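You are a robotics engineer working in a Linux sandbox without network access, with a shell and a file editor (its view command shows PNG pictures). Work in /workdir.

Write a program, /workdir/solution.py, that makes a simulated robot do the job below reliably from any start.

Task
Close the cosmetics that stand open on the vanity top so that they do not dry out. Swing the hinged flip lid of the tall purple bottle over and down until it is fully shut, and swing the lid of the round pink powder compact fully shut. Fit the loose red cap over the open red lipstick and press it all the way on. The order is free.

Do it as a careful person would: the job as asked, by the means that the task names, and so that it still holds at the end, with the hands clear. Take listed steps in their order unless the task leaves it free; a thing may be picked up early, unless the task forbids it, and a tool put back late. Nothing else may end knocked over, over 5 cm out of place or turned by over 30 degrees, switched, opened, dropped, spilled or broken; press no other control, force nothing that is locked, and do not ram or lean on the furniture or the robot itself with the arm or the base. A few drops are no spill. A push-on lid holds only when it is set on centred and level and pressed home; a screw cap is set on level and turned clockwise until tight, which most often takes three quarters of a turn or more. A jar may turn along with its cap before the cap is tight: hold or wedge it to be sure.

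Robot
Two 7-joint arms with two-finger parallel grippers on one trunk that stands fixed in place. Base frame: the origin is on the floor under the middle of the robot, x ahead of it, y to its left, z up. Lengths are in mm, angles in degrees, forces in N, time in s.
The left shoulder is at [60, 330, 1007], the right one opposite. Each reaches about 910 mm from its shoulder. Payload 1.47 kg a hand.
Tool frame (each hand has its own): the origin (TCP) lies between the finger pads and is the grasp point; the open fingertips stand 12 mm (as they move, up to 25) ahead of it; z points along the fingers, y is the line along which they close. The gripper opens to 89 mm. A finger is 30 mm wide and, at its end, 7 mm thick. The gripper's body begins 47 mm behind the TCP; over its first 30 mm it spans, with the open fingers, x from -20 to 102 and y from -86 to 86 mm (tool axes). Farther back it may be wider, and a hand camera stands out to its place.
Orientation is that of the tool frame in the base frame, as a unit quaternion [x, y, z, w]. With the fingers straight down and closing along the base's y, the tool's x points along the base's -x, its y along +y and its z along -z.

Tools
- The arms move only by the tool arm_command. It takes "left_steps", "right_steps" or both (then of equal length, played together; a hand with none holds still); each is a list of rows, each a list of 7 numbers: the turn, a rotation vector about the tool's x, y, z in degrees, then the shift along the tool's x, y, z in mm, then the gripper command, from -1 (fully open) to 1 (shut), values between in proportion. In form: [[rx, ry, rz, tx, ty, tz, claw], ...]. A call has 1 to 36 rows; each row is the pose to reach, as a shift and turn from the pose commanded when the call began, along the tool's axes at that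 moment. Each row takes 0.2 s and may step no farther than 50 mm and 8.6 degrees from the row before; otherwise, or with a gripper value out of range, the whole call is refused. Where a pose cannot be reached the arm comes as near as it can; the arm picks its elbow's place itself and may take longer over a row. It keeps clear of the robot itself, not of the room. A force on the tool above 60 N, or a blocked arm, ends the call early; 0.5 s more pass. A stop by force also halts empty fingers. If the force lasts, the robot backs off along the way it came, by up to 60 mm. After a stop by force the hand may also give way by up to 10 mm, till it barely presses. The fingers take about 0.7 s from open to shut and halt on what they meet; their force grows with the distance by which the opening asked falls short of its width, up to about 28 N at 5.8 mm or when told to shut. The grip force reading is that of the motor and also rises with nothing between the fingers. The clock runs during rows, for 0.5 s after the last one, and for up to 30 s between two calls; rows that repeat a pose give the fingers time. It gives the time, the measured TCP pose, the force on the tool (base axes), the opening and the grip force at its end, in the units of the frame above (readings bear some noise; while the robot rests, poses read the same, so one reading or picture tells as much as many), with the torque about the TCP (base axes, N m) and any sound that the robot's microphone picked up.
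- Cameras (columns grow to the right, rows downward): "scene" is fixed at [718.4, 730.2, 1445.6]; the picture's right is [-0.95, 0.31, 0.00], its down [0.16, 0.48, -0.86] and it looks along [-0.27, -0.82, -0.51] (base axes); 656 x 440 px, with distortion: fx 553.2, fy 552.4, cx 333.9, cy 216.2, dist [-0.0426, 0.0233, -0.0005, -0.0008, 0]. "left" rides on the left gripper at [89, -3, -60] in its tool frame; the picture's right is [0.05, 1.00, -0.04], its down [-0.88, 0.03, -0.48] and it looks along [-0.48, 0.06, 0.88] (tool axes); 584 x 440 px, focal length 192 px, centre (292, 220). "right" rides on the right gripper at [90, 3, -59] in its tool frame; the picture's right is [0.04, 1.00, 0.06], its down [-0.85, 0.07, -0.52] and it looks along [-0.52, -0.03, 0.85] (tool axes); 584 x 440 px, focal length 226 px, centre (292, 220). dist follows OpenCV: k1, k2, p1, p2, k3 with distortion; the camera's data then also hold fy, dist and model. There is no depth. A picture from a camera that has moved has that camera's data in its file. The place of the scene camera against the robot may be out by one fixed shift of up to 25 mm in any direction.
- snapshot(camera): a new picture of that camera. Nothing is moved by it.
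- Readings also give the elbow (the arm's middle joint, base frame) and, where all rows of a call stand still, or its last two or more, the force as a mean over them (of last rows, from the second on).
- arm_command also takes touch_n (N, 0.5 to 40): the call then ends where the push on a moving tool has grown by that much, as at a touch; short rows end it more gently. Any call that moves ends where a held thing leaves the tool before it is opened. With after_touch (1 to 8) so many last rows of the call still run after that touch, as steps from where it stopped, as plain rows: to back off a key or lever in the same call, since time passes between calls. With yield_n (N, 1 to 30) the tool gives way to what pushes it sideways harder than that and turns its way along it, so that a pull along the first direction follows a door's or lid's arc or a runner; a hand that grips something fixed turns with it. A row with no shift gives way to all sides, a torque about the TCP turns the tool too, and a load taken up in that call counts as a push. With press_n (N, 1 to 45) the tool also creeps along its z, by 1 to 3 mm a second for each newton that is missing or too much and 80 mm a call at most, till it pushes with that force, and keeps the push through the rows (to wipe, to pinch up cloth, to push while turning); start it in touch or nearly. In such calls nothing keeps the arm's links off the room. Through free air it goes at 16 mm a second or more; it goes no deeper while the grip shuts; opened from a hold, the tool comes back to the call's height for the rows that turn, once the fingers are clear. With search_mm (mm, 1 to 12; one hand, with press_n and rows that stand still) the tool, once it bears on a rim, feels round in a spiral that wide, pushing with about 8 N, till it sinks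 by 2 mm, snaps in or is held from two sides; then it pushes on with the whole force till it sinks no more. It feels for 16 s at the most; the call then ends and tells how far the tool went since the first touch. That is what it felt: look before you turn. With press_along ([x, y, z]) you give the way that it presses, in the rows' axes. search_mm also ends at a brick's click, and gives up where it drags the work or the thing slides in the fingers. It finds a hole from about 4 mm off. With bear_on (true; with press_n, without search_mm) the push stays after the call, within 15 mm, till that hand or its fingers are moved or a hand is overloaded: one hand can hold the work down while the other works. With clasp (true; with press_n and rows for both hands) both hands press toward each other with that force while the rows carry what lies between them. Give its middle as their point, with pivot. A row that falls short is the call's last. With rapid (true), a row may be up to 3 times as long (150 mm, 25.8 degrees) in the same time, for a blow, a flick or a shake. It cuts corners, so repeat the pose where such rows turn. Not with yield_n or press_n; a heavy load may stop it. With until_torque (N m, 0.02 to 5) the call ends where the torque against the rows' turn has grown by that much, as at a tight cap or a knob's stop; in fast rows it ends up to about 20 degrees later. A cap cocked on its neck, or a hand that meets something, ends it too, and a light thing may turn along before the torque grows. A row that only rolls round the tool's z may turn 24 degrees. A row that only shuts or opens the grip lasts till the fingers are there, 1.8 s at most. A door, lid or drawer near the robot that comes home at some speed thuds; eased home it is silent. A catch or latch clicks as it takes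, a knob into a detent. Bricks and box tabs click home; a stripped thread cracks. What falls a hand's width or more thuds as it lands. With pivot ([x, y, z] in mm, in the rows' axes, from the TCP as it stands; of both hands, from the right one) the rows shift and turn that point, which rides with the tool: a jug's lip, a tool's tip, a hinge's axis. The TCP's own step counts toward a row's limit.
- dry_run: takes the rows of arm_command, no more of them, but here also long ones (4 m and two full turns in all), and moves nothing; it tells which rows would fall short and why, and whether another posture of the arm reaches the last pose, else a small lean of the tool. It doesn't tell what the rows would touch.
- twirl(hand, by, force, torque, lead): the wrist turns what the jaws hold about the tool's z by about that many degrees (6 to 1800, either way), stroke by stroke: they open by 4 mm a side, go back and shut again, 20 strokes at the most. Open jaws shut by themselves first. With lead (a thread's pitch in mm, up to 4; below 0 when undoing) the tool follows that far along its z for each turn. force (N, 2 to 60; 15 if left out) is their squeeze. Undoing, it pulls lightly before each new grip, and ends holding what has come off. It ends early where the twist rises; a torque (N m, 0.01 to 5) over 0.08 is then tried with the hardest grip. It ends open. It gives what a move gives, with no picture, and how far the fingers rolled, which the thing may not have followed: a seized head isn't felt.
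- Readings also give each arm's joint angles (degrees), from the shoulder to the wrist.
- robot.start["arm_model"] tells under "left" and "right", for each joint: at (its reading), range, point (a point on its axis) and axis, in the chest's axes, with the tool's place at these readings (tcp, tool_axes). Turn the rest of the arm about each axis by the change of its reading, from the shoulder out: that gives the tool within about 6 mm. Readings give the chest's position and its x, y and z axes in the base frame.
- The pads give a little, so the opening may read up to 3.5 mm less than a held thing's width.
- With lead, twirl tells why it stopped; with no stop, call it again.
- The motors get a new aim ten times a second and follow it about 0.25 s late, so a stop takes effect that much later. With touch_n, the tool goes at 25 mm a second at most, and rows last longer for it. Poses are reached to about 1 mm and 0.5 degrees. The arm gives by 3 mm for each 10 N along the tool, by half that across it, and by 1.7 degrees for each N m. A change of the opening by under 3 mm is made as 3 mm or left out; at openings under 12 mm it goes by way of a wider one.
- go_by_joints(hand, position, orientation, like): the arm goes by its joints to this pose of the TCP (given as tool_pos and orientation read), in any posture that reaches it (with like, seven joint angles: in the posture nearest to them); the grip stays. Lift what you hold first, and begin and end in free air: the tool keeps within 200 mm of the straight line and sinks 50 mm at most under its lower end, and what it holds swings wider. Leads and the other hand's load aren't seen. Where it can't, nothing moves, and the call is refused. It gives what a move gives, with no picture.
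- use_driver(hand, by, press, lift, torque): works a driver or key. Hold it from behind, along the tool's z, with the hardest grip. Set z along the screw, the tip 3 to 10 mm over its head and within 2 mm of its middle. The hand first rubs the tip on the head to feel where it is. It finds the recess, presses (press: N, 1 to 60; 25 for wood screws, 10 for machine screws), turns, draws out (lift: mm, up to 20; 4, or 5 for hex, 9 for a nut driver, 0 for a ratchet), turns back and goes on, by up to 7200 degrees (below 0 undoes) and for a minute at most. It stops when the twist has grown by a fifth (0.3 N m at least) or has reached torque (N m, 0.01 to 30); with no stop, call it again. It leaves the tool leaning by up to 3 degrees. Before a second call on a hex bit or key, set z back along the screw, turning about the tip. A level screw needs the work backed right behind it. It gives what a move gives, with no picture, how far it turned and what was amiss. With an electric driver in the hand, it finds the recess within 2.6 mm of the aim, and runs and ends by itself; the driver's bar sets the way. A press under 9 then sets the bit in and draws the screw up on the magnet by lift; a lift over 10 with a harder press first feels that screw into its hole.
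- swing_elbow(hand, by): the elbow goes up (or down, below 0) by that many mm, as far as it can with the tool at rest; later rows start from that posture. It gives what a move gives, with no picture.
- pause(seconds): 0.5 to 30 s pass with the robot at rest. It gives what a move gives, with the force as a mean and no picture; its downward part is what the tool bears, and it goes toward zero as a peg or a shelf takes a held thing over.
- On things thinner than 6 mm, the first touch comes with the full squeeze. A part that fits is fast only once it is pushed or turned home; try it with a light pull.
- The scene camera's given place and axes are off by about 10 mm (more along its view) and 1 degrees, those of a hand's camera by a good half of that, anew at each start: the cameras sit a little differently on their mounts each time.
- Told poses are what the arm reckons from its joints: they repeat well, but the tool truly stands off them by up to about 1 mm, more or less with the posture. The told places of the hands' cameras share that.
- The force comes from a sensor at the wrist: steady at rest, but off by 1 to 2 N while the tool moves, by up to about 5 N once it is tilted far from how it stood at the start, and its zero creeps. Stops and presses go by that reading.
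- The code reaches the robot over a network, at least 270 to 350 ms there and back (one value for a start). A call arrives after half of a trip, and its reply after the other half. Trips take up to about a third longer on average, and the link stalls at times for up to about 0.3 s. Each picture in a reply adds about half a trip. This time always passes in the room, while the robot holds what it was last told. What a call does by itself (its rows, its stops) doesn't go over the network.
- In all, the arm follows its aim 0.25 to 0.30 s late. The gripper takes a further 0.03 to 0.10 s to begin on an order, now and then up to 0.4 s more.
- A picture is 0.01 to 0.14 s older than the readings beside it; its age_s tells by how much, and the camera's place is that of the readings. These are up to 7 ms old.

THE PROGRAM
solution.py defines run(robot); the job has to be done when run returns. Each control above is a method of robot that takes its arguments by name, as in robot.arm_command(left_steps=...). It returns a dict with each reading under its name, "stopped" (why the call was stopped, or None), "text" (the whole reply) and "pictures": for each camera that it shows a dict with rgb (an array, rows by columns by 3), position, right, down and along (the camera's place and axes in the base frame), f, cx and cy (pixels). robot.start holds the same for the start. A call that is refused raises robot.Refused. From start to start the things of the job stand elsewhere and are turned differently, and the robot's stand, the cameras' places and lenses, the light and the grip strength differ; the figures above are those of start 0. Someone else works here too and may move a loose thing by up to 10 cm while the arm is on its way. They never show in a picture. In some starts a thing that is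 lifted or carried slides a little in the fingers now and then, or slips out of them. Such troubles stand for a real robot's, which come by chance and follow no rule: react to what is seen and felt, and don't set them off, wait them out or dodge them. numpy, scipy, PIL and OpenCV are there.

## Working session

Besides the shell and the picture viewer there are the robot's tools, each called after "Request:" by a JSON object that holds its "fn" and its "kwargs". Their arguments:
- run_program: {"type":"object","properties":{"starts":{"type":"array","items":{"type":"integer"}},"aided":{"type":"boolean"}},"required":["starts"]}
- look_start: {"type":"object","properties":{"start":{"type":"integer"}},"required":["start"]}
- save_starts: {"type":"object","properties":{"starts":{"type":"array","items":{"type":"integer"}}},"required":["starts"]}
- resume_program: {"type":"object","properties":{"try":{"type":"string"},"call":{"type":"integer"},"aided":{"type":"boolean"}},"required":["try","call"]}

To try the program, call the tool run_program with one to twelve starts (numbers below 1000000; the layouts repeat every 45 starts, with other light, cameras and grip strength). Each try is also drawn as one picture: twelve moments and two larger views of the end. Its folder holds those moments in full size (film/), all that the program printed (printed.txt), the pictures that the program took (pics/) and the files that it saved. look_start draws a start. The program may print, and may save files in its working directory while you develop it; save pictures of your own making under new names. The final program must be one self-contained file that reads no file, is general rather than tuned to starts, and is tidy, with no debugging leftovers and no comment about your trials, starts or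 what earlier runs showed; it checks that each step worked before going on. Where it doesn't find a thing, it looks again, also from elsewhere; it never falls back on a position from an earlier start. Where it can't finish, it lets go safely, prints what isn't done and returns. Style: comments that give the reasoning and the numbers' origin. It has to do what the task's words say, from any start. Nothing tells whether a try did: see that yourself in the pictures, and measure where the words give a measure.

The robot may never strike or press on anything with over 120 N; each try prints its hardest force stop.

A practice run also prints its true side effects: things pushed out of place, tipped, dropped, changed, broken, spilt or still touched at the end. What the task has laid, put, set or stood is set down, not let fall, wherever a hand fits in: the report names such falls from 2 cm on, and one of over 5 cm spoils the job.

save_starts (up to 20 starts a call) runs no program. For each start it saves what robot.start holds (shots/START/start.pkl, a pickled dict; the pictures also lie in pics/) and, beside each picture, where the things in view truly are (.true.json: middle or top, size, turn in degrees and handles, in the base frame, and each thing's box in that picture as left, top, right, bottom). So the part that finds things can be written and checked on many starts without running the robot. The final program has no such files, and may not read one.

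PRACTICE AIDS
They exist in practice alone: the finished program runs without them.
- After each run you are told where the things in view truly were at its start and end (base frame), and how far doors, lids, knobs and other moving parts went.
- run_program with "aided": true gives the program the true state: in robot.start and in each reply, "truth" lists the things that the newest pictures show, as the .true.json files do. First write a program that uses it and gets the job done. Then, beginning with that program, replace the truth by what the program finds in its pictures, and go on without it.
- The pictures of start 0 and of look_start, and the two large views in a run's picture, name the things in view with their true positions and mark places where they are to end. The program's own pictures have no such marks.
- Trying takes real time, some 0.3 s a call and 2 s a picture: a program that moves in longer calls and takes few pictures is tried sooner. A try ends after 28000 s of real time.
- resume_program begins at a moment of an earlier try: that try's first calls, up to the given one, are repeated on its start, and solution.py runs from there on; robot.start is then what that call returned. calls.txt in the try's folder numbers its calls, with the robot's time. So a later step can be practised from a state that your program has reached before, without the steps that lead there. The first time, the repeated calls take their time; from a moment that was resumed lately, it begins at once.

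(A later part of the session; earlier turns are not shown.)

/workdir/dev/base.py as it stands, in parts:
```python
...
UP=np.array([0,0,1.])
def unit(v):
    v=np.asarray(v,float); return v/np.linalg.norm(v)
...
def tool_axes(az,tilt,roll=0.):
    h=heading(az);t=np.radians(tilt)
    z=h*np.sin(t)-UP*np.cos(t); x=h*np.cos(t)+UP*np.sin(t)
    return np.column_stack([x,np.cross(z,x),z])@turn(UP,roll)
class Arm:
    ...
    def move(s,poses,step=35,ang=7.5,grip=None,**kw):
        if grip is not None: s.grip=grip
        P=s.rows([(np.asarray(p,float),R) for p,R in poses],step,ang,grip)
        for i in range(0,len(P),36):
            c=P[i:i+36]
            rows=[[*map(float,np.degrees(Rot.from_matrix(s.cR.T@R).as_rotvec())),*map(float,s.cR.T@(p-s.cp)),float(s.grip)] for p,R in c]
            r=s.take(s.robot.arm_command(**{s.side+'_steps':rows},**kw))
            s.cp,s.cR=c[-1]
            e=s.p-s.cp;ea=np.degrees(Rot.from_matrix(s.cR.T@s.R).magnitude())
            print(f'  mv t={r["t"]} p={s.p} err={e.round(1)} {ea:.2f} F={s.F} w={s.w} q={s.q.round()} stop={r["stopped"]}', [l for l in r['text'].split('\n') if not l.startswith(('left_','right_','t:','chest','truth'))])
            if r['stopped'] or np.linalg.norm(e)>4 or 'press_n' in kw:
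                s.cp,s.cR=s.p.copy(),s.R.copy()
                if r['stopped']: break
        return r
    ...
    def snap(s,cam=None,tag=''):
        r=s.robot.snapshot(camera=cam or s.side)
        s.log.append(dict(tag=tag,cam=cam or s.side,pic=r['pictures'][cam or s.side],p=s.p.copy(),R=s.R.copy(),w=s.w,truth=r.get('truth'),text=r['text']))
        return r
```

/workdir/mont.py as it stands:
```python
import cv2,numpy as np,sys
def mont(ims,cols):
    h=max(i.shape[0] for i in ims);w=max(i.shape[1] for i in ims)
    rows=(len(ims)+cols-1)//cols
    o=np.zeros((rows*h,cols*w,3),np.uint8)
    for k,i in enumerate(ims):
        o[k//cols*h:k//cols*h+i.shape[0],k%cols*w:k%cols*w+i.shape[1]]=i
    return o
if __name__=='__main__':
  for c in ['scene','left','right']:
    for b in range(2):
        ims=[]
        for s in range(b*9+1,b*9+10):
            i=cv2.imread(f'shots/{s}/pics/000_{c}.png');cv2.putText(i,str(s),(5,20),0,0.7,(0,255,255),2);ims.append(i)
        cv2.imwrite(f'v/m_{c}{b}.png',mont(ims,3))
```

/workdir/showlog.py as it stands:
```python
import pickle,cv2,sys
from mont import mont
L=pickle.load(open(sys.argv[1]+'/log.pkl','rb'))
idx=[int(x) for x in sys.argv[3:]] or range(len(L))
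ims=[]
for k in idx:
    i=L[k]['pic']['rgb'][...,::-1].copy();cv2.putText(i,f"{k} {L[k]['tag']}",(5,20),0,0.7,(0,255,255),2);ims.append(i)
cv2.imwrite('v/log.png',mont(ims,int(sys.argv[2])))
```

View /workdir/v/log.png

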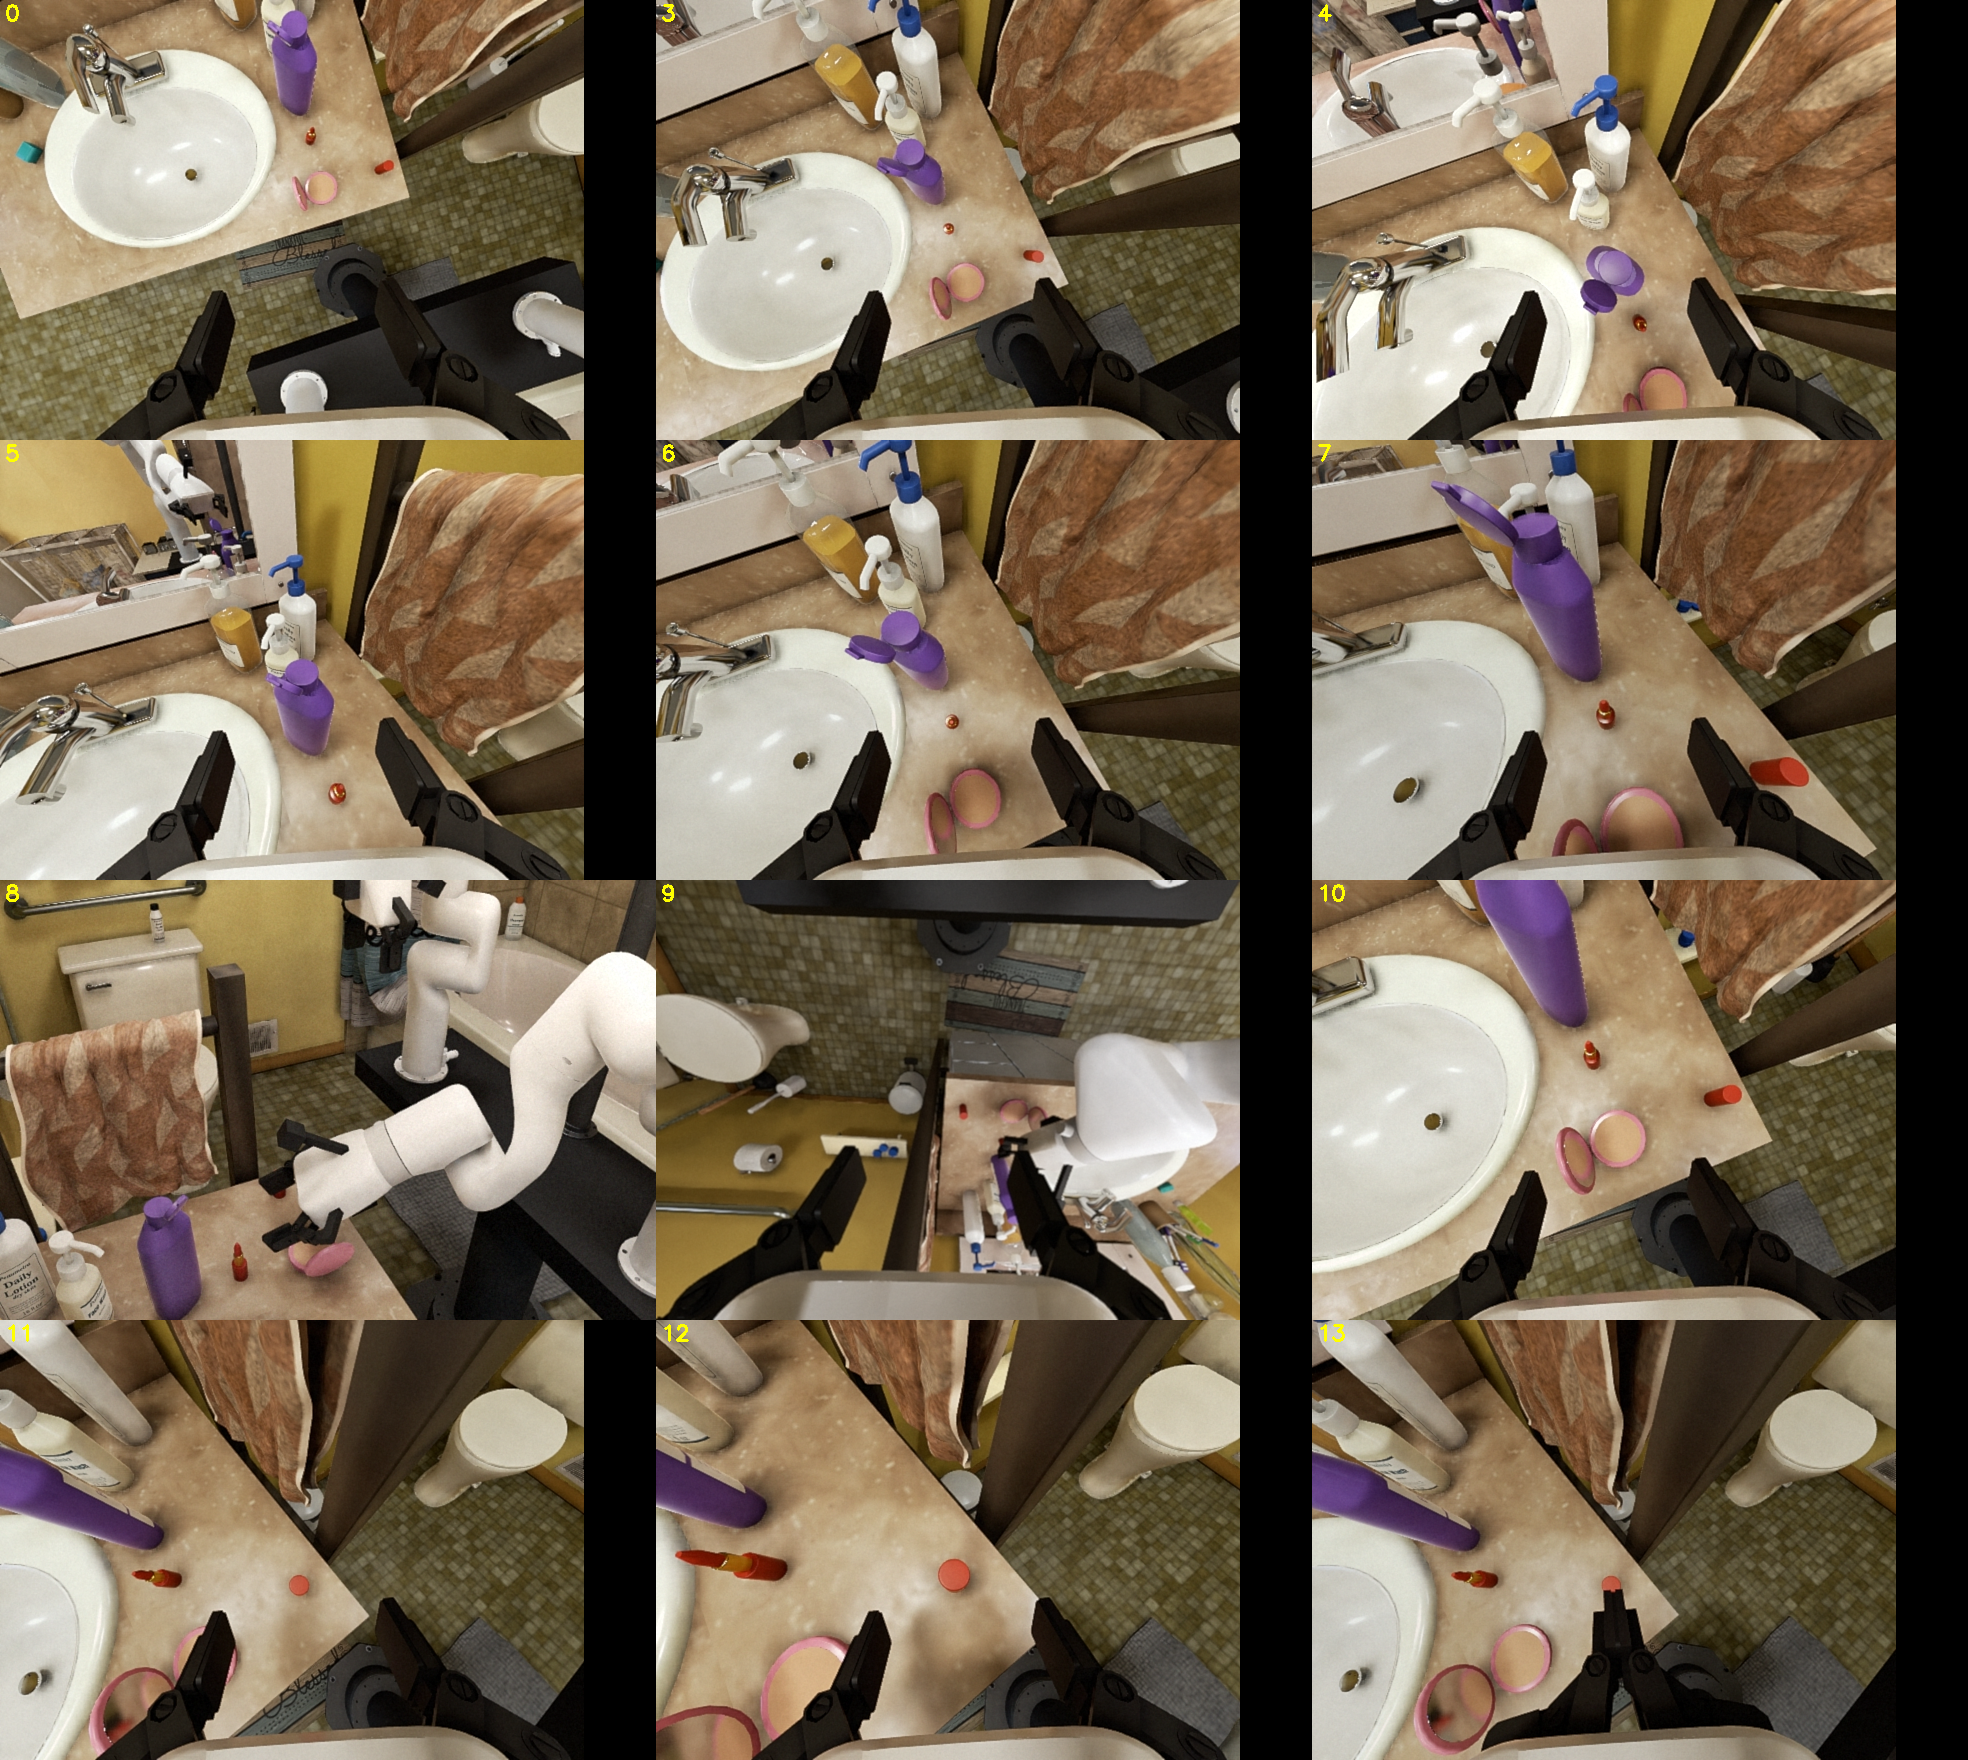

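```bash
cd /workdir; sed -i "s/('left_','right_','t:','chest','truth')/('left_','right_','t:','chest','truth','left joints','right joints')/" dev/base.py; cat > dev/e2.py <<'E'
def finger_pts():
    g=np.array([[x,y,z] for x in np.linspace(-15,15,16) for y in np.linspace(-7,7,8) for z in np.linspace(-10,24.4,18)])
    return g[(abs(g[:,0])==15)|(abs(g[:,1])==7)|(g[:,2]>24.3)]
FP=finger_pts()
def push_pos(P,h,th,R,rad,thick,r,tab=0):
    t=np.radians(th);u=-h*np.cos(t)+UP*np.sin(t);n=h*np.sin(t)+UP*np.cos(t);a=np.cross(u,n)
    pts=FP@R.T
    low=pts[pts[:,2]<pts[:,2].min()+0.5].mean(0)
    p=P+r*u-low
    q=pts+p-P
    U,A,N=q@u,q@a,q@n
    ins=((U-rad)**2+A**2<rad**2)|((U>rad)&(U<2*rad+tab)&(abs(A)<5))
    return p+n*(thick-N[ins].min())
def show(r,names):
    for t in r['truth']:
        if t['name'] in names: print('     ',{k:v for k,v in t.items() if k in('name','centre','now','pivot','tilt','yaw','foot_top_z')})
def run(robot):
    a=Arm(robot)
    a.move([([420,230,1200],tool_axes(-15,0,100)),([600,120,1100],tool_axes(-20,35,0))],grip=1)
    T={t['name']:t for t in robot.start['truth']}
    T.update({t['name']:t for t in a.snap()['truth']})
    for name,body,rad,thick,r,tab,tilt in [('body mist flip lid','body mist bottle',16,7,26,5,45),('compact lid','powder compact',36,8,58,0,20)]:
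        t=T[name];P=np.array(t['pivot']);h=unit([t['axis'][1],-t['axis'][0],0]);th=t['now']
        R=tool_axes(-20,tilt,0)
        f=lambda x:(push_pos(P,h,x,R,rad,thick,r,tab),R)
        p0=f(th+12)[0]+h*8
        a.move([(p0+UP*90,R),(p0,R),f(th+12)]);a.snap()
        for k,(t0,t1) in enumerate([(th+10,th-10),(th-10,80),(80,50),(50,25),(25,10)]):
            rr=a.move([f(x) for x in np.linspace(t0,t1,8)[1:]]);print(t1);show(rr,[name,body])
            if k in(0,2): a.snap('scene')
        a.snap()
        for x in [6,3,0]:
            rr=a.move([f(x)]);print(x);show(rr,[name,body])
        for d in range(1,10):
            rr=a.move([(f(0)[0]-UP*d,R)]);print('d',d);show(rr,[name,body])
            if abs(a.F[2])>35:break
        a.snap('scene')
        rr=a.move([(a.cp+UP*15,R)],step=3);rr=a.move([(a.cp+UP*60,R)]);show(rr,[name,body]);a.snap();a.snap('scene')
        a.move([([560,160,1060],R)])
    S=np.array(T['lipstick']['centre']);K=np.array(T['lipstick cap']['centre'])
    R=tool_axes(-35,30,0)
    g=K+UP*12-R[:,2]*12
    a.move([(g+[-20,15,80],R)],grip=-0.1)
    a.move([(g,R)]);a.snap()
    rr=a.move([(g,R)],grip=1);a.snap();show(rr,['lipstick cap','lipstick'])
    rr=a.move([(g+UP*80,R)]);a.snap();show(rr,['lipstick cap','lipstick'])
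    K2=np.array([t for t in rr['truth'] if t['name']=='lipstick cap'][0]['centre'])
    d=S-K2;d[2]=0
    rr=a.move([(a.cp+d,R)]);a.snap();a.snap('scene');show(rr,['lipstick cap','lipstick'])
    for dz in [15,15,8,4,4,3,2,2,2,2,2,2,2,2,2,2,2]:
        rr=a.move([(a.cp-UP*dz,R)],step=4);show(rr,['lipstick cap','lipstick'])
        if abs(a.F[2])>35:break
    a.snap();a.snap('scene')
    a.move([(a.cp+UP*4,R)])
    a.move([(a.cp,R)],grip=0)
    rr=a.move([(a.cp+UP*60,R)]);show(rr,['lipstick cap','lipstick']);a.snap();a.snap('scene')
    pickle.dump(a.log,open('log.pkl','wb'))
E
cat dev/base.py dev/e2.py > solution.py
```

```text
(no output)
```

Request:
{"fn": "run_program", "kwargs": {"starts": [6], "aided": true}}

```text
start 6: the program ran to its end; ended at 112 s after 92 calls; force stops 0; side effects: compact was pushed out of place; picture: runs/004_start6/film.png
truly, at the start (base frame, mm): body mist flip lid middle [740.0, 131.0, 1018.0], turned to 119.0 degrees (shut 0.0, open 150.0); compact lid middle [566.0, 164.0, 871.0], turned to 103.7 degrees (shut 0.0, open 120.0); lipstick middle [670.0, 102.0, 859.0], turned 120.0 degrees; lipstick cap middle [559.0, -18.0, 848.0], turned 151.0 degrees; powder compact middle [565.0, 115.0, 831.0], turned -1.0 degrees; hand towel middle [763.0, -116.0, 969.0], its own corners [[880.0, -96.0, 813.0], [633.0, -103.0, 837.0], [656.0, -134.0, 816.0], [899.0, -130.0, 849.0]], 11% lying open
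truly, at the end (base frame, mm): body mist flip lid middle [756.0, 107.0, 1008.0], turned to -0.0 degrees (shut 0.0, open 150.0); compact lid middle [538.0, 36.0, 866.0], turned to 120.0 degrees (shut 0.0, open 120.0); lipstick middle [670.0, 102.0, 859.0], turned 120.0 degrees; body mist bottle middle [756.0, 108.0, 915.0], turned 35.0 degrees; lipstick cap middle [582.0, -36.0, 848.0], turned 134.0 degrees; powder compact middle [530.0, -21.0, 831.0], turned -8.0 degrees; face wash pump middle [857.0, 103.0, 985.0], slid to -0.0 (shut 0.0, open 14.0); face wash pump bottle middle [864.0, 98.0, 890.0], turned -130.0 degrees; far vanity top drawer middle [705.0, 49.0, 695.0], slid to 0.0 (shut 0.0, open 379.0); hand towel middle [763.0, -116.0, 969.0], its own corners [[880.0, -96.0, 813.0], [633.0, -103.0, 837.0], [656.0, -134.0, 816.0], [899.0, -130.0, 849.0]], 11% lying open; daily lotion pump bottle middle [935.0, 36.0, 912.0], turned -164.0 degrees; daily lotion pump middle [933.0, 43.0, 1029.0], slid to -0.0 (shut 0.0, open 14.0); hand soap pump bottle middle [970.0, 154.0, 919.0], turned -154.0 degrees; hand soap pump middle [967.0, 162.0, 1042.0], slid to -0.0 (shut 0.0, open 14.0); sink stopper middle [727.0, 418.0, 721.0], slid to 0.0 (shut 0.0, open 16.0)
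truly, parts that move: body mist flip lid turns from 0 (shut) to 150 (open) degrees: 119 at the start, -0 to 119 on the way, -0 at the end; compact lid turns from 0 (shut) to 120 (open) degrees: 103.7 at the start, 102.3 to 120 on the way, 120 at the end; face wash pump slides from 0 (shut) to 14 (open) mm: -0 at the start, -0 to -0 on the way, -0 at the end; daily lotion pump slides from 0 (shut) to 14 (open) mm: -0 at the start, -0 to -0 on the way, -0 at the end; hand soap pump slides from 0 (shut) to 14 (open) mm: -0 at the start, -0 to -0 on the way, -0 at the end; far vanity top drawer slides from 0 (shut) to 379 (open) mm: 0 at the start, 0 to 0 on the way, 0 at the end; sink faucet lever turns from 0 (shut) to 30 (open) degrees: -0 at the start, -0 to -0 on the way, -0 at the end; sink drain rod slides from 0 (shut) to 16 (open) mm: -0 at the start, -0 to -0 on the way, -0 at the end
stops so far: 1']
      {'name': 'lipstick', 'centre': [670.0, 102.0, 859.0], 'yaw': 120.0, 'tilt': 0, 'foot_top_z': [826.0, 892.0]}
      {'name': 'lipstick cap', 'centre': [582.0, -36.0, 848.0], 'yaw': 134.0, 'tilt': 0, 'foot_top_z': [826.0, 870.0]}
  mv t=102.8 p=[642.2 123.2 886.9] err=[ 0.1 -0.2  1.5] 0.28 F=[ 0.3 -0.5  0. ] w=0.0 q=[ 25.  19.  -6. 117.  32.  18. -43.] stop=None ['stops so far: 1']
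      {'name': 'lipstick', 'centre': [670.0, 102.0, 859.0], 'yaw': 120.0, 'tilt': 0, 'foot_top_z': [826.0, 892.0]}
      {'name': 'lipstick cap', 'centre': [582.0, -36.0, 848.0], 'yaw': 134.0, 'tilt': 0, 'foot_top_z': [826.0, 870.0]}
  mv t=103.8 p=[642.3 123.1 884.6] err=[ 0.2 -0.3  1.2] 0.28 F=[ 0.2 -0.5 -0.2] w=0.0 q=[ 25.  20.  -6. 117.  32.  17. -43.] stop=None ['stops so far: 1']
      {'name': 'lipstick', 'centre': [670.0, 102.0, 859.0], 'yaw': 120.0, 'tilt': 0, 'foot_top_z': [826.0, 892.0]}
      {'name': 'lipstick cap', 'centre': [582.0, -36.0, 848.0], 'yaw': 134.0, 'tilt': 0, 'foot_top_z': [826.0, 870.0]}
  mv t=104.9 p=[642.2 123.4 882.6] err=[ 0.1 -0.   1.2] 0.28 F=[ 0.2 -0.7 -0.2] w=0.0 q=[ 25.  20.  -6. 117.  33.  17. -44.] stop=None ['stops so far: 1']
      {'name': 'lipstick', 'centre': [670.0, 102.0, 859.0], 'yaw': 120.0, 'tilt': 0, 'foot_top_z': [826.0, 892.0]}
      {'name': 'lipstick cap', 'centre': [582.0, -36.0, 848.0], 'yaw': 134.0, 'tilt': 0, 'foot_top_z': [826.0, 870.0]}
  mv t=106.0 p=[642.5 123.2 880.8] err=[ 0.4 -0.2  1.4] 0.28 F=[ 0.6 -0.3 -0.2] w=0.0 q=[ 25.  20.  -5. 117.  33.  17. -44.] stop=None ['stops so far: 1']
      {'name': 'lipstick', 'centre': [670.0, 102.0, 859.0], 'yaw': 120.0, 'tilt': 0, 'foot_top_z': [826.0, 892.0]}
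      {'name': 'lipstick cap', 'centre': [582.0, -36.0, 848.0], 'yaw': 134.0, 'tilt': 0, 'foot_top_z': [826.0, 870.0]}
  mv t=108.0 p=[642.6 124.  884.9] err=[0.5 0.6 1.5] 0.28 F=[ 0.2 -0.3 -0.2] w=0.0 q=[ 25.  20.  -6. 117.  32.  17. -44.] stop=None ['stops so far: 1']
  mv t=109.4 p=[642.6 123.8 884.9] err=[0.5 0.4 1.5] 0.28 F=[ 0.2 -0.3 -0.2] w=44.8 q=[ 25.  20.  -6. 117.  32.  17. -43.] stop=None ['stops so far: 1']
  mv t=110.7 p=[642.7 123.7 944.8] err=[0.6 0.3 1.4] 0.28 F=[ 0.4 -0.4 -0.6] w=44.8 q=[ 28.  14. -10. 115.  25.  25. -36.] stop=None ['stops so far: 1']
      {'name': 'lipstick', 'centre': [670.0, 102.0, 859.0], 'yaw': 120.0, 'tilt': 0, 'foot_top_z': [826.0, 892.0]}
      {'name': 'lipstick cap', 'centre': [582.0, -36.0, 848.0], 'yaw': 134.0, 'tilt': 0, 'foot_top_z': [826.0, 870.0]}
```

```bash
cd /workdir; sed -e "s/'name': //; s/'centre': //; s/q=\[[^]]*\]//; s/\.0\([],}]\)/\1/g; s/'foot_top_z'/z/; s/stop=None//; s/  */ /g" runs/004_start6/printed.txt | tr -d '\n' | sed 's/ mv /\n/g' | cut -c1-330 | head -33; python3 showlog.py runs/004_start6 3 1 2 4 5 8 9
```

```text
t=5.3 p=[ 599.9 119.8 1100.2] err=[-0.1 -0.2 0.2] 0.43 F=[0. 0. 0.2] w=0.0 []
t=8.4 p=[ 715.7 161.5 1026.6] err=[ 0.2 0.8 -0.5] 0.07 F=[ 0.4 -0.4 -0.5] w=0.0 []
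t=11.1 p=[ 721.1 153.8 1047.1] err=[0.6 0.5 0.2] 0.07 F=[ 0.5 -0.1 -0.3] w=0.0 []109.0 {'body mist flip lid', [741, 129, 1019], 'pivot': [747, 121, 1004], 'now': 108.7} {'body mist bottle', [756, 108, 915], 'yaw': 35, 'tilt': 0, z: [826, 1004]}
t=13.9 p=[ 734.3 133.1 1060.4] err=[0. 0.2 0.1] 0.09 F=[ 0.3 -0.1 -0.3] w=0.0 []80 {'body mist flip lid', [746, 122, 1022], 'pivot': [747, 121, 1004], 'now': 80.5} {'body mist bottle', [756, 108, 915], 'yaw': 35, 'tilt': 0, z: [826, 1004]}
t=16.1 p=[ 746.2 116.2 1058.7] err=[0.4 0.3 0.4] 0.11 F=[ 0.2 -0.1 -0.5] w=0.0 []50 {'body mist flip lid', [751, 115, 1020], 'pivot': [747, 121, 1004], 'now': 51.4} {'body mist bottle', [756, 108, 915], 'yaw': 35, 'tilt': 0, z: [826, 1004]}
t=18.9 p=[ 751.6 107.2 1050.8] err=[-0.3 0.4 0. ] 0.11 F=[ 0.1 -0.2 -0.1] w=0.0 []25 {'body mist flip lid', [754, 110, 1015], 'pivot': [747, 121, 1004], 'now': 26.2} {'body mist bottle', [756, 108, 915], 'yaw': 35, 'tilt': 0, z: [826, 1004]}
t=21.1 p=[ 754.3 103.7 1043.8] err=[-0. 0.5 -0.2] 0.07 F=[ 0.4 -0.3 -0.1] w=0.0 []10 {'body mist flip lid', [756, 108, 1011], 'pivot': [747, 121, 1004], 'now': 8.8} {'body mist bottle', [756, 108, 915], 'yaw': 35, 'tilt': 0, z: [826, 1004]}
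t=22.6 p=[ 754.6 102.3 1042.3] err=[-0.2 -0.2 0.3] 0.18 F=[ 0.5 -0.3 0.1] w=0.0 []6 {'body mist flip lid', [756, 107, 1010], 'pivot': [747, 121, 1004], 'now': 6.3} {'body mist bottle', [756, 108, 915], 'yaw': 35, 'tilt': 0, z: [826, 1004]}
t=23.7 p=[ 754.7 102.3 1041.8] err=[-0.4 0.2 1.4] 0.18 F=[ 0.6 -0.5 2.1] w=0.0 []3 {'body mist flip lid', [756, 107, 1010], 'pivot': [747, 121, 1004], 'now': 5.8} {'body mist bottle', [756, 108, 915], 'yaw': 35, 'tilt': 0, z: [826, 1004]}
t=24.7 p=[ 755.2 101.6 1041.6] err=[-0.1 -0.1 2.7] 0.25 F=[-0.5 0. 3.6] w=0.0 []0 {'body mist flip lid', [757, 107, 1010], 'pivot': [747, 121, 1004], 'now': 5.4} {'body mist bottle', [756, 107, 915], 'yaw': 35, 'tilt': 0, z: [826, 1004]}
t=25.8 p=[ 755.2 101.6 1041.6] err=[-0.1 -0.1 3.7] 0.25 F=[-0.6 -0.1 3.5] w=0.0 []d 1 {'body mist flip lid', [757, 107, 1010], 'pivot': [747, 121, 1004], 'now': 5.4} {'body mist bottle', [756, 107, 915], 'yaw': 35, 'tilt': 0, z: [826, 1004]}
t=26.9 p=[ 755. 101.8 1041.4] err=[-0.3 0.1 4.5] 0.27 F=[-0.4 0.2 4.5] w=0.0 []d 2 {'body mist flip lid', [756, 107, 1010], 'pivot': [747, 121, 1004], 'now': 5.2} {'body mist bottle', [756, 107, 915], 'yaw': 35, 'tilt': 0, z: [826, 1004]}
t=27.9 p=[ 755.2 101.4 1040.7] err=[-0.1 -0.3 4.8] 0.65 F=[-1.1 0.1 9.4] w=0.0 []d 3 {'body mist flip lid', [757, 107, 1009], 'pivot': [747, 121, 1004], 'now': 4.1} {'body mist bottle', [756, 107, 915], 'yaw': 35, 'tilt': 0, z: [826, 1004]}
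t=29.0 p=[ 755.7 101. 1038.9] err=[ 0.4 -0.7 4. ] 0.25 F=[-1.9 -0.4 11.8] w=0.0 ['heard: click']d 4 {'body mist flip lid', [757, 107, 1008], 'pivot': [747, 121, 1004], 'now': -0} {'body mist bottle', [756, 108, 915], 'yaw': 35, 'tilt': 0, z: [826, 1004]}
t=30.0 p=[ 755.7 101.2 1038.8] err=[ 0.4 -0.5 4.9] 0.69 F=[-2.2 -0.2 16.1] w=0.0 []d 5 {'body mist flip lid', [757, 107, 1008], 'pivot': [747, 121, 1004], 'now': -0} {'body mist bottle', [756, 108, 915], 'yaw': 35, 'tilt': 0, z: [826, 1005]}
t=31.1 p=[ 755.2 101.3 1038.7] err=[-0.1 -0.4 5.8] 0.55 F=[-2.6 -0.6 21. ] w=0.0 []d 6 {'body mist flip lid', [756, 107, 1008], 'pivot': [747, 121, 1004], 'now': -0} {'body mist bottle', [756, 108, 915], 'yaw': 35, 'tilt': 0, z: [826, 1004]}
t=32.2 p=[ 755.4 101.2 1038.6] err=[ 0.1 -0.5 6.7] 0.74 F=[-4. -1.8 27.1] w=0.0 []d 7 {'body mist flip lid', [757, 107, 1008], 'pivot': [747, 121, 1004], 'now': -0} {'body mist bottle', [756, 108, 915], 'yaw': 35, 'tilt': 0, z: [826, 1004]}
t=33.7 p=[ 755.9 101.1 1039. ] err=[ 0.6 -0.6 8.1] 0.27 F=[-0.9 -0.7 2.5] w=0.0 stop=stopped in row 1 (left hand): the arm was blocked; the commanded pose is now the measured one ['stops so far: 1', 'stopped in row 1 (left hand): the arm was blocked; the commanded pose is now the measured one']d 8 {'body mist flip lid', [757, 10
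t=34.8 p=[ 755.4 101.3 1038.9] err=[ 0.1 -0.4 9. ] 0.65 F=[-1.9 -1.1 9.9] w=0.0 ['stops so far: 1']d 9 {'body mist flip lid', [757, 107, 1008], 'pivot': [747, 121, 1004], 'now': -0} {'body mist bottle', [756, 108, 915], 'yaw': 35, 'tilt': 0, z: [826, 1004]}
t=37.1 p=[ 755.5 102.1 1043.1] err=[ 0.1 0.8 -10.8] 0.62 F=[ 0.3 -0.3 -0.2] w=0.0 ['stops so far: 1']
t=38.4 p=[ 756.2 102.2 1104.2] err=[0.7 0.1 1.1] 0.21 F=[ 0.3 0. -0.2] w=0.0 ['stops so far: 1'] {'body mist flip lid', [756, 107, 1008], 'pivot': [747, 121, 1004], 'now': -0} {'body mist bottle', [756, 108, 915], 'yaw': 35, 'tilt': 0, z: [826, 1004]}
t=41.5 p=[ 560.5 159.6 1060.2] err=[ 0.5 -0.4 0.2] 0.09 F=[ 0.6 -0.5 -0.3] w=0.0 ['stops so far: 1']
t=43.9 p=[572.9 198.9 905.9] err=[0.5 0. 0.5] 0.13 F=[ 0.4 -0.3 0. ] w=0.0 ['stops so far: 1']
t=46.6 p=[572.1 174.8 922.4] err=[ 0.2 -0.3 0.9] 0.13 F=[0.1 0. 0. ] w=0.0 ['stops so far: 1']93.7 {'compact lid', [566, 156, 871], 'pivot': [565, 144, 837], 'now': 103.1} {'powder compact', [564, 109, 831], 'yaw': -2, 'tilt': 0, z: [826, 836]}
t=49.4 p=[571.6 158. 926.4] err=[0. 0. 0.9] 0.17 F=[ 0.1 -0.3 -0.4] w=0.0 ['stops so far: 1']80 {'compact lid', [564, 142, 871], 'pivot': [564, 130, 837], 'now': 102.3} {'powder compact', [561, 94, 831], 'yaw': -4, 'tilt': 0, z: [826, 836]}
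t=51.6 p=[570.7 122.1 919.1] err=[-0.2 0.2 1.1] 0.17 F=[0.5 0. 0.4] w=0.0 ['stops so far: 1']50 {'compact lid', [560, 102, 869], 'pivot': [558, 87, 837], 'now': 109.5} {'powder compact', [552, 51, 831], 'yaw': -9, 'tilt': 0, z: [826, 836]}
t=54.3 p=[570.6 100.8 899.7] err=[ 0.2 -0.2 0.3] 0.13 F=[ 0.2 -0.2 0.1] w=0.0 ['stops so far: 1']25 {'compact lid', [554, 72, 858], 'pivot': [548, 44, 836], 'now': 120} {'powder compact', [542, 9, 839], 'yaw': -10, 'tilt': 15, z: [824, 855]}
t=56.6 p=[570.4 93.5 884.6] err=[ 0.1 -0. 0.5] 0.17 F=[ 0.2 -0.3 -0.1] w=0.0 ['stops so far: 1']10 {'compact lid', [550, 61, 850], 'pivot': [542, 30, 834], 'now': 120} {'powder compact', [536, -4, 846], 'yaw': -12, 'tilt': 28, z: [822, 870]}
t=58.1 p=[570.4 92.6 880.9] err=[0.1 0.3 1.1] 0.13 F=[ 0.1 -0.4 0.1] w=0.0 ['stops so far: 1']6 {'compact lid', [549, 60, 847], 'pivot': [541, 27, 834], 'now': 120} {'powder compact', [535, -6, 847], 'yaw': -12, 'tilt': 31, z: [822, 873]}
t=59.2 p=[570.2 91.4 877.7] err=[-0.1 -0.2 1.3] 0.13 F=[ 0.4 -0.3 0. ] w=0.0 ['stops so far: 1']3 {'compact lid', [548, 58, 846], 'pivot': [540, 25, 833], 'now': 120} {'powder compact', [535, -7, 848], 'yaw': -12, 'tilt': 34, z: [822, 875]}
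t=60.2 p=[570.2 91.6 873.4] err=[-0. 0.6 0.3] 0.13 F=[ 0.6 -0.4 -0.1] w=0.0 ['stops so far: 1']0 {'compact lid', [548, 58, 843], 'pivot': [540, 24, 833], 'now': 120} {'powder compact', [535, -8, 850], 'yaw': -12, 'tilt': 37, z: [821, 879]}
t=61.3 p=[570.3 91.6 873.8] err=[0.1 0.6 1.7] 0.13 F=[ 0.5 -0.4 -0.1] w=0.0 ['stops so far: 1']d 1 {'compact lid', [548, 58, 843], 'pivot': [540, 24, 833], 'now': 120} {'powder compact', [535, -8, 850], 'yaw': -12, 'tilt': 37, z: [821, 879]}
```

View /workdir/v/log.png

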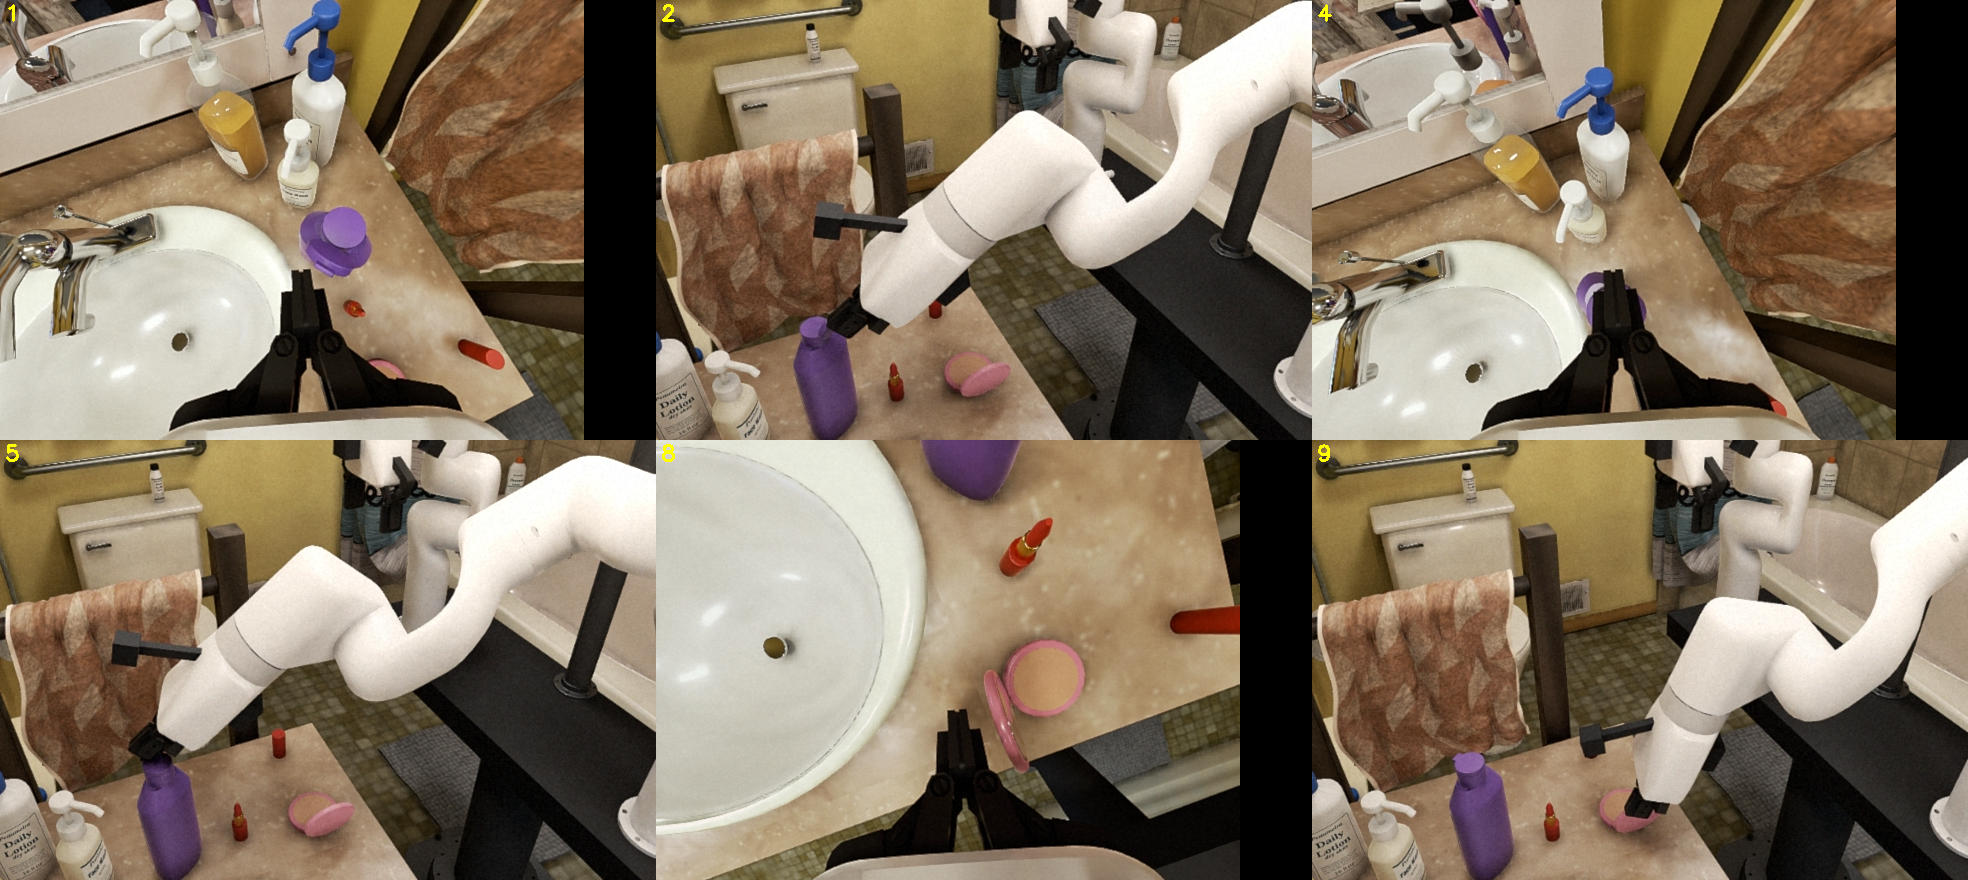

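```bash
cd /workdir; python3 - <<'E'
s=open('dev/base.py').read()
s=s.replace("if r['stopped'] or np.linalg.norm(e)>4 or 'press_n' in kw:","if r['stopped'] or 'press_n' in kw:")
open('dev/base.py','w').write(s)
s=open('dev/e2.py').read()
s=s[:s.index('def run')]+'''
def show(r,names):
    for t in r['truth']:
        if t['name'] in names: print('   |',t['name'][-8:],*[v for k,v in t.items() if k in('centre','now','tilt','yaw')])
def run(robot):
    a=Arm(robot)
    a.move([([420,230,1200],tool_axes(-15,0,100)),([600,120,1100],tool_axes(-20,35,0))],grip=0.2)
    T={t['name']:t for t in robot.start['truth']}
    T.update({t['name']:t for t in a.snap()['truth']})
    name,body,rad,thick,r,tab,tilt=('compact lid','powder compact',36,8,58,0,20)
    t=T[name];P=np.array(t['pivot']);h=unit([t['axis'][1],-t['axis'][0],0]);th=t['now']
    def g(x,phi=30):
        t=np.radians(x);u=-h*np.cos(t)+UP*np.sin(t);n=h*np.sin(t)+UP*np.cos(t);ax=np.cross(h,UP)
        z=-u*np.cos(np.radians(phi))+ax*np.sin(np.radians(phi));y=-n
        return P+u*rad+n*4-z*(rad-20+25),np.column_stack([np.cross(y,z),y,z])
    p,R=g(th)
    a.move([(p-R[:,2]*60,R)]);a.snap()
    rr=a.move([(p,R)],step=10);show(rr,[name,body]);a.snap()
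    rr=a.move([(p,R)],grip=1);show(rr,[name,body])
    for t0,t1 in [(th,85),(85,65),(65,45)]:
        rr=a.move([g(x) for x in np.linspace(t0,t1,7)[1:]]);print(t1);show(rr,[name,body])
    a.snap();a.snap('scene')
    rr=a.move([(a.cp,a.cR)],grip=0.55);show(rr,[name,body])
    rr=a.move([(a.cp-a.cR[:,2]*40,a.cR)],step=10);show(rr,[name,body])
    R=tool_axes(-20,tilt,0)
    f=lambda x:(push_pos(P,h,x,R,rad,thick,r,tab),R)
    a.move([(a.cp+UP*50,a.cR),(f(55)[0]+UP*40,R)]);a.snap()
    rr=a.move([f(55)],grip=1,step=8);show(rr,[name,body])
    for t0,t1 in [(55,35),(35,20),(20,8),(8,4)]:
        rr=a.move([f(x) for x in np.linspace(t0,t1,6)[1:]]);print(t1);show(rr,[name,body])
    for n in [4,8,16,25]:
        rr=a.move([(a.cp,a.cR)]*5,press_n=n,press_along=list(map(float,a.cR.T@-UP)));show(rr,[name,body])
    rr=a.move([(a.cp+UP*60,R)],step=10);show(rr,[name,body]);a.snap();a.snap('scene')
'''+s[s.index("    S=np.array(T['lipstick']"):]
s=s.replace("for dz in [15,15,8,4,4,3,2,2,2,2,2,2,2,2,2,2,2]:","for dz in [15,10,8,4,4,3,2,2,2,2,2,3,3,3]:")
s=s.replace("    a.snap();a.snap('scene')\n    a.move([(a.cp+UP*4,R)])","""    for n in [20,40]:
        rr=a.move([(a.cp,a.cR)]*5,press_n=n,press_along=list(map(float,a.cR.T@-UP)));show(rr,['lipstick cap','lipstick'])
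    a.snap();a.snap('scene')""")
open('dev/e3.py','w').write(s)
E
cat dev/base.py dev/e3.py > solution.py; echo "    print(' '*3000)" >> solution.py
cat > pr.sh <<'E'
sed -e "s/q=\[[^]]*\]//; s/\.0\([], }]\)/\1/g; s/stop=None//; s/\[\]//; s/  */ /g" $1/printed.txt | tr -d '\n' | sed 's/ mv /\n/g' | cut -c1-${2:-330}
E
```

```text
(no output)
```

Request:
{"fn": "run_program", "kwargs": {"starts": [6], "aided": true}}

```text
start 6: the program ran to its end; ended at 81 s after 60 calls; force stops 0; side effects: the hand isn't clear of lipstick/cap; picture: runs/005_start6/film.png
truly, at the start (base frame, mm): body mist flip lid middle [740.0, 131.0, 1018.0], turned to 119.0 degrees (shut 0.0, open 150.0); compact lid middle [566.0, 164.0, 871.0], turned to 103.7 degrees (shut 0.0, open 120.0); lipstick middle [670.0, 102.0, 859.0], turned 120.0 degrees; lipstick cap middle [559.0, -18.0, 848.0], turned 151.0 degrees; powder compact middle [565.0, 115.0, 831.0], turned -1.0 degrees; hand towel middle [763.0, -116.0, 969.0], its own corners [[880.0, -96.0, 813.0], [633.0, -103.0, 837.0], [656.0, -134.0, 816.0], [899.0, -130.0, 849.0]], 11% lying open
truly, at the end (base frame, mm): body mist flip lid middle [740.0, 131.0, 1018.0], turned to 119.0 degrees (shut 0.0, open 150.0); compact lid middle [567.0, 124.0, 841.0], turned to -0.0 degrees (shut 0.0, open 120.0); lipstick middle [672.0, 100.0, 859.0], turned 119.0 degrees; lipstick cap middle [672.0, 100.0, 877.0], turned 146.0 degrees; body mist bottle middle [756.0, 108.0, 915.0], turned 34.0 degrees; powder compact middle [567.0, 124.0, 831.0], turned -2.0 degrees; face wash pump bottle middle [864.0, 98.0, 890.0], turned -130.0 degrees; face wash pump middle [857.0, 103.0, 985.0], slid to -0.0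 (shut 0.0, open 14.0); far vanity top drawer middle [705.0, 49.0, 695.0], slid to 0.0 (shut 0.0, open 379.0); hand towel middle [763.0, -116.0, 969.0], its own corners [[880.0, -96.0, 813.0], [633.0, -103.0, 837.0], [656.0, -134.0, 816.0], [899.0, -130.0, 849.0]], 11% lying open; daily lotion pump bottle middle [935.0, 36.0, 912.0], turned -164.0 degrees; daily lotion pump middle [933.0, 43.0, 1029.0], slid to -0.0 (shut 0.0, open 14.0); hand soap pump bottle middle [970.0, 154.0, 919.0], turned -154.0 degrees; hand soap pump middle [967.0, 162.0, 1042.0], slid to -0.0 (shut 0.0, open 14.0); sink stopper middle [727.0, 418.0, 721.0], slid to 0.0 (shut 0.0, open 16.0)
truly, parts that move: body mist flip lid turns from 0 (shut) to 150 (open) degrees: 119 at the start, 119 to 119 on the way, 119 at the end; compact lid turns from 0 (shut) to 120 (open) degrees: 103.7 at the start, -0 to 103.7 on the way, -0 at the end; face wash pump slides from 0 (shut) to 14 (open) mm: -0 at the start, -0 to -0 on the way, -0 at the end; daily lotion pump slides from 0 (shut) to 14 (open) mm: -0 at the start, -0 to -0 on the way, -0 at the end; hand soap pump slides from 0 (shut) to 14 (open) mm: -0 at the start, -0 to -0 on the way, -0 at the end; far vanity top drawer slides from 0 (shut) to 379 (open) mm: 0 at the start, 0 to 0 on the way, 0 at the end; sink faucet lever turns from 0 (shut) to 30 (open) degrees: -0 at the start, -0 to -0 on the way, -0 at the end; sink stopper slides from 0 (shut) to 16 (open) mm: 0 at the start, 0 to 0 on the way, 0 at the end
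```

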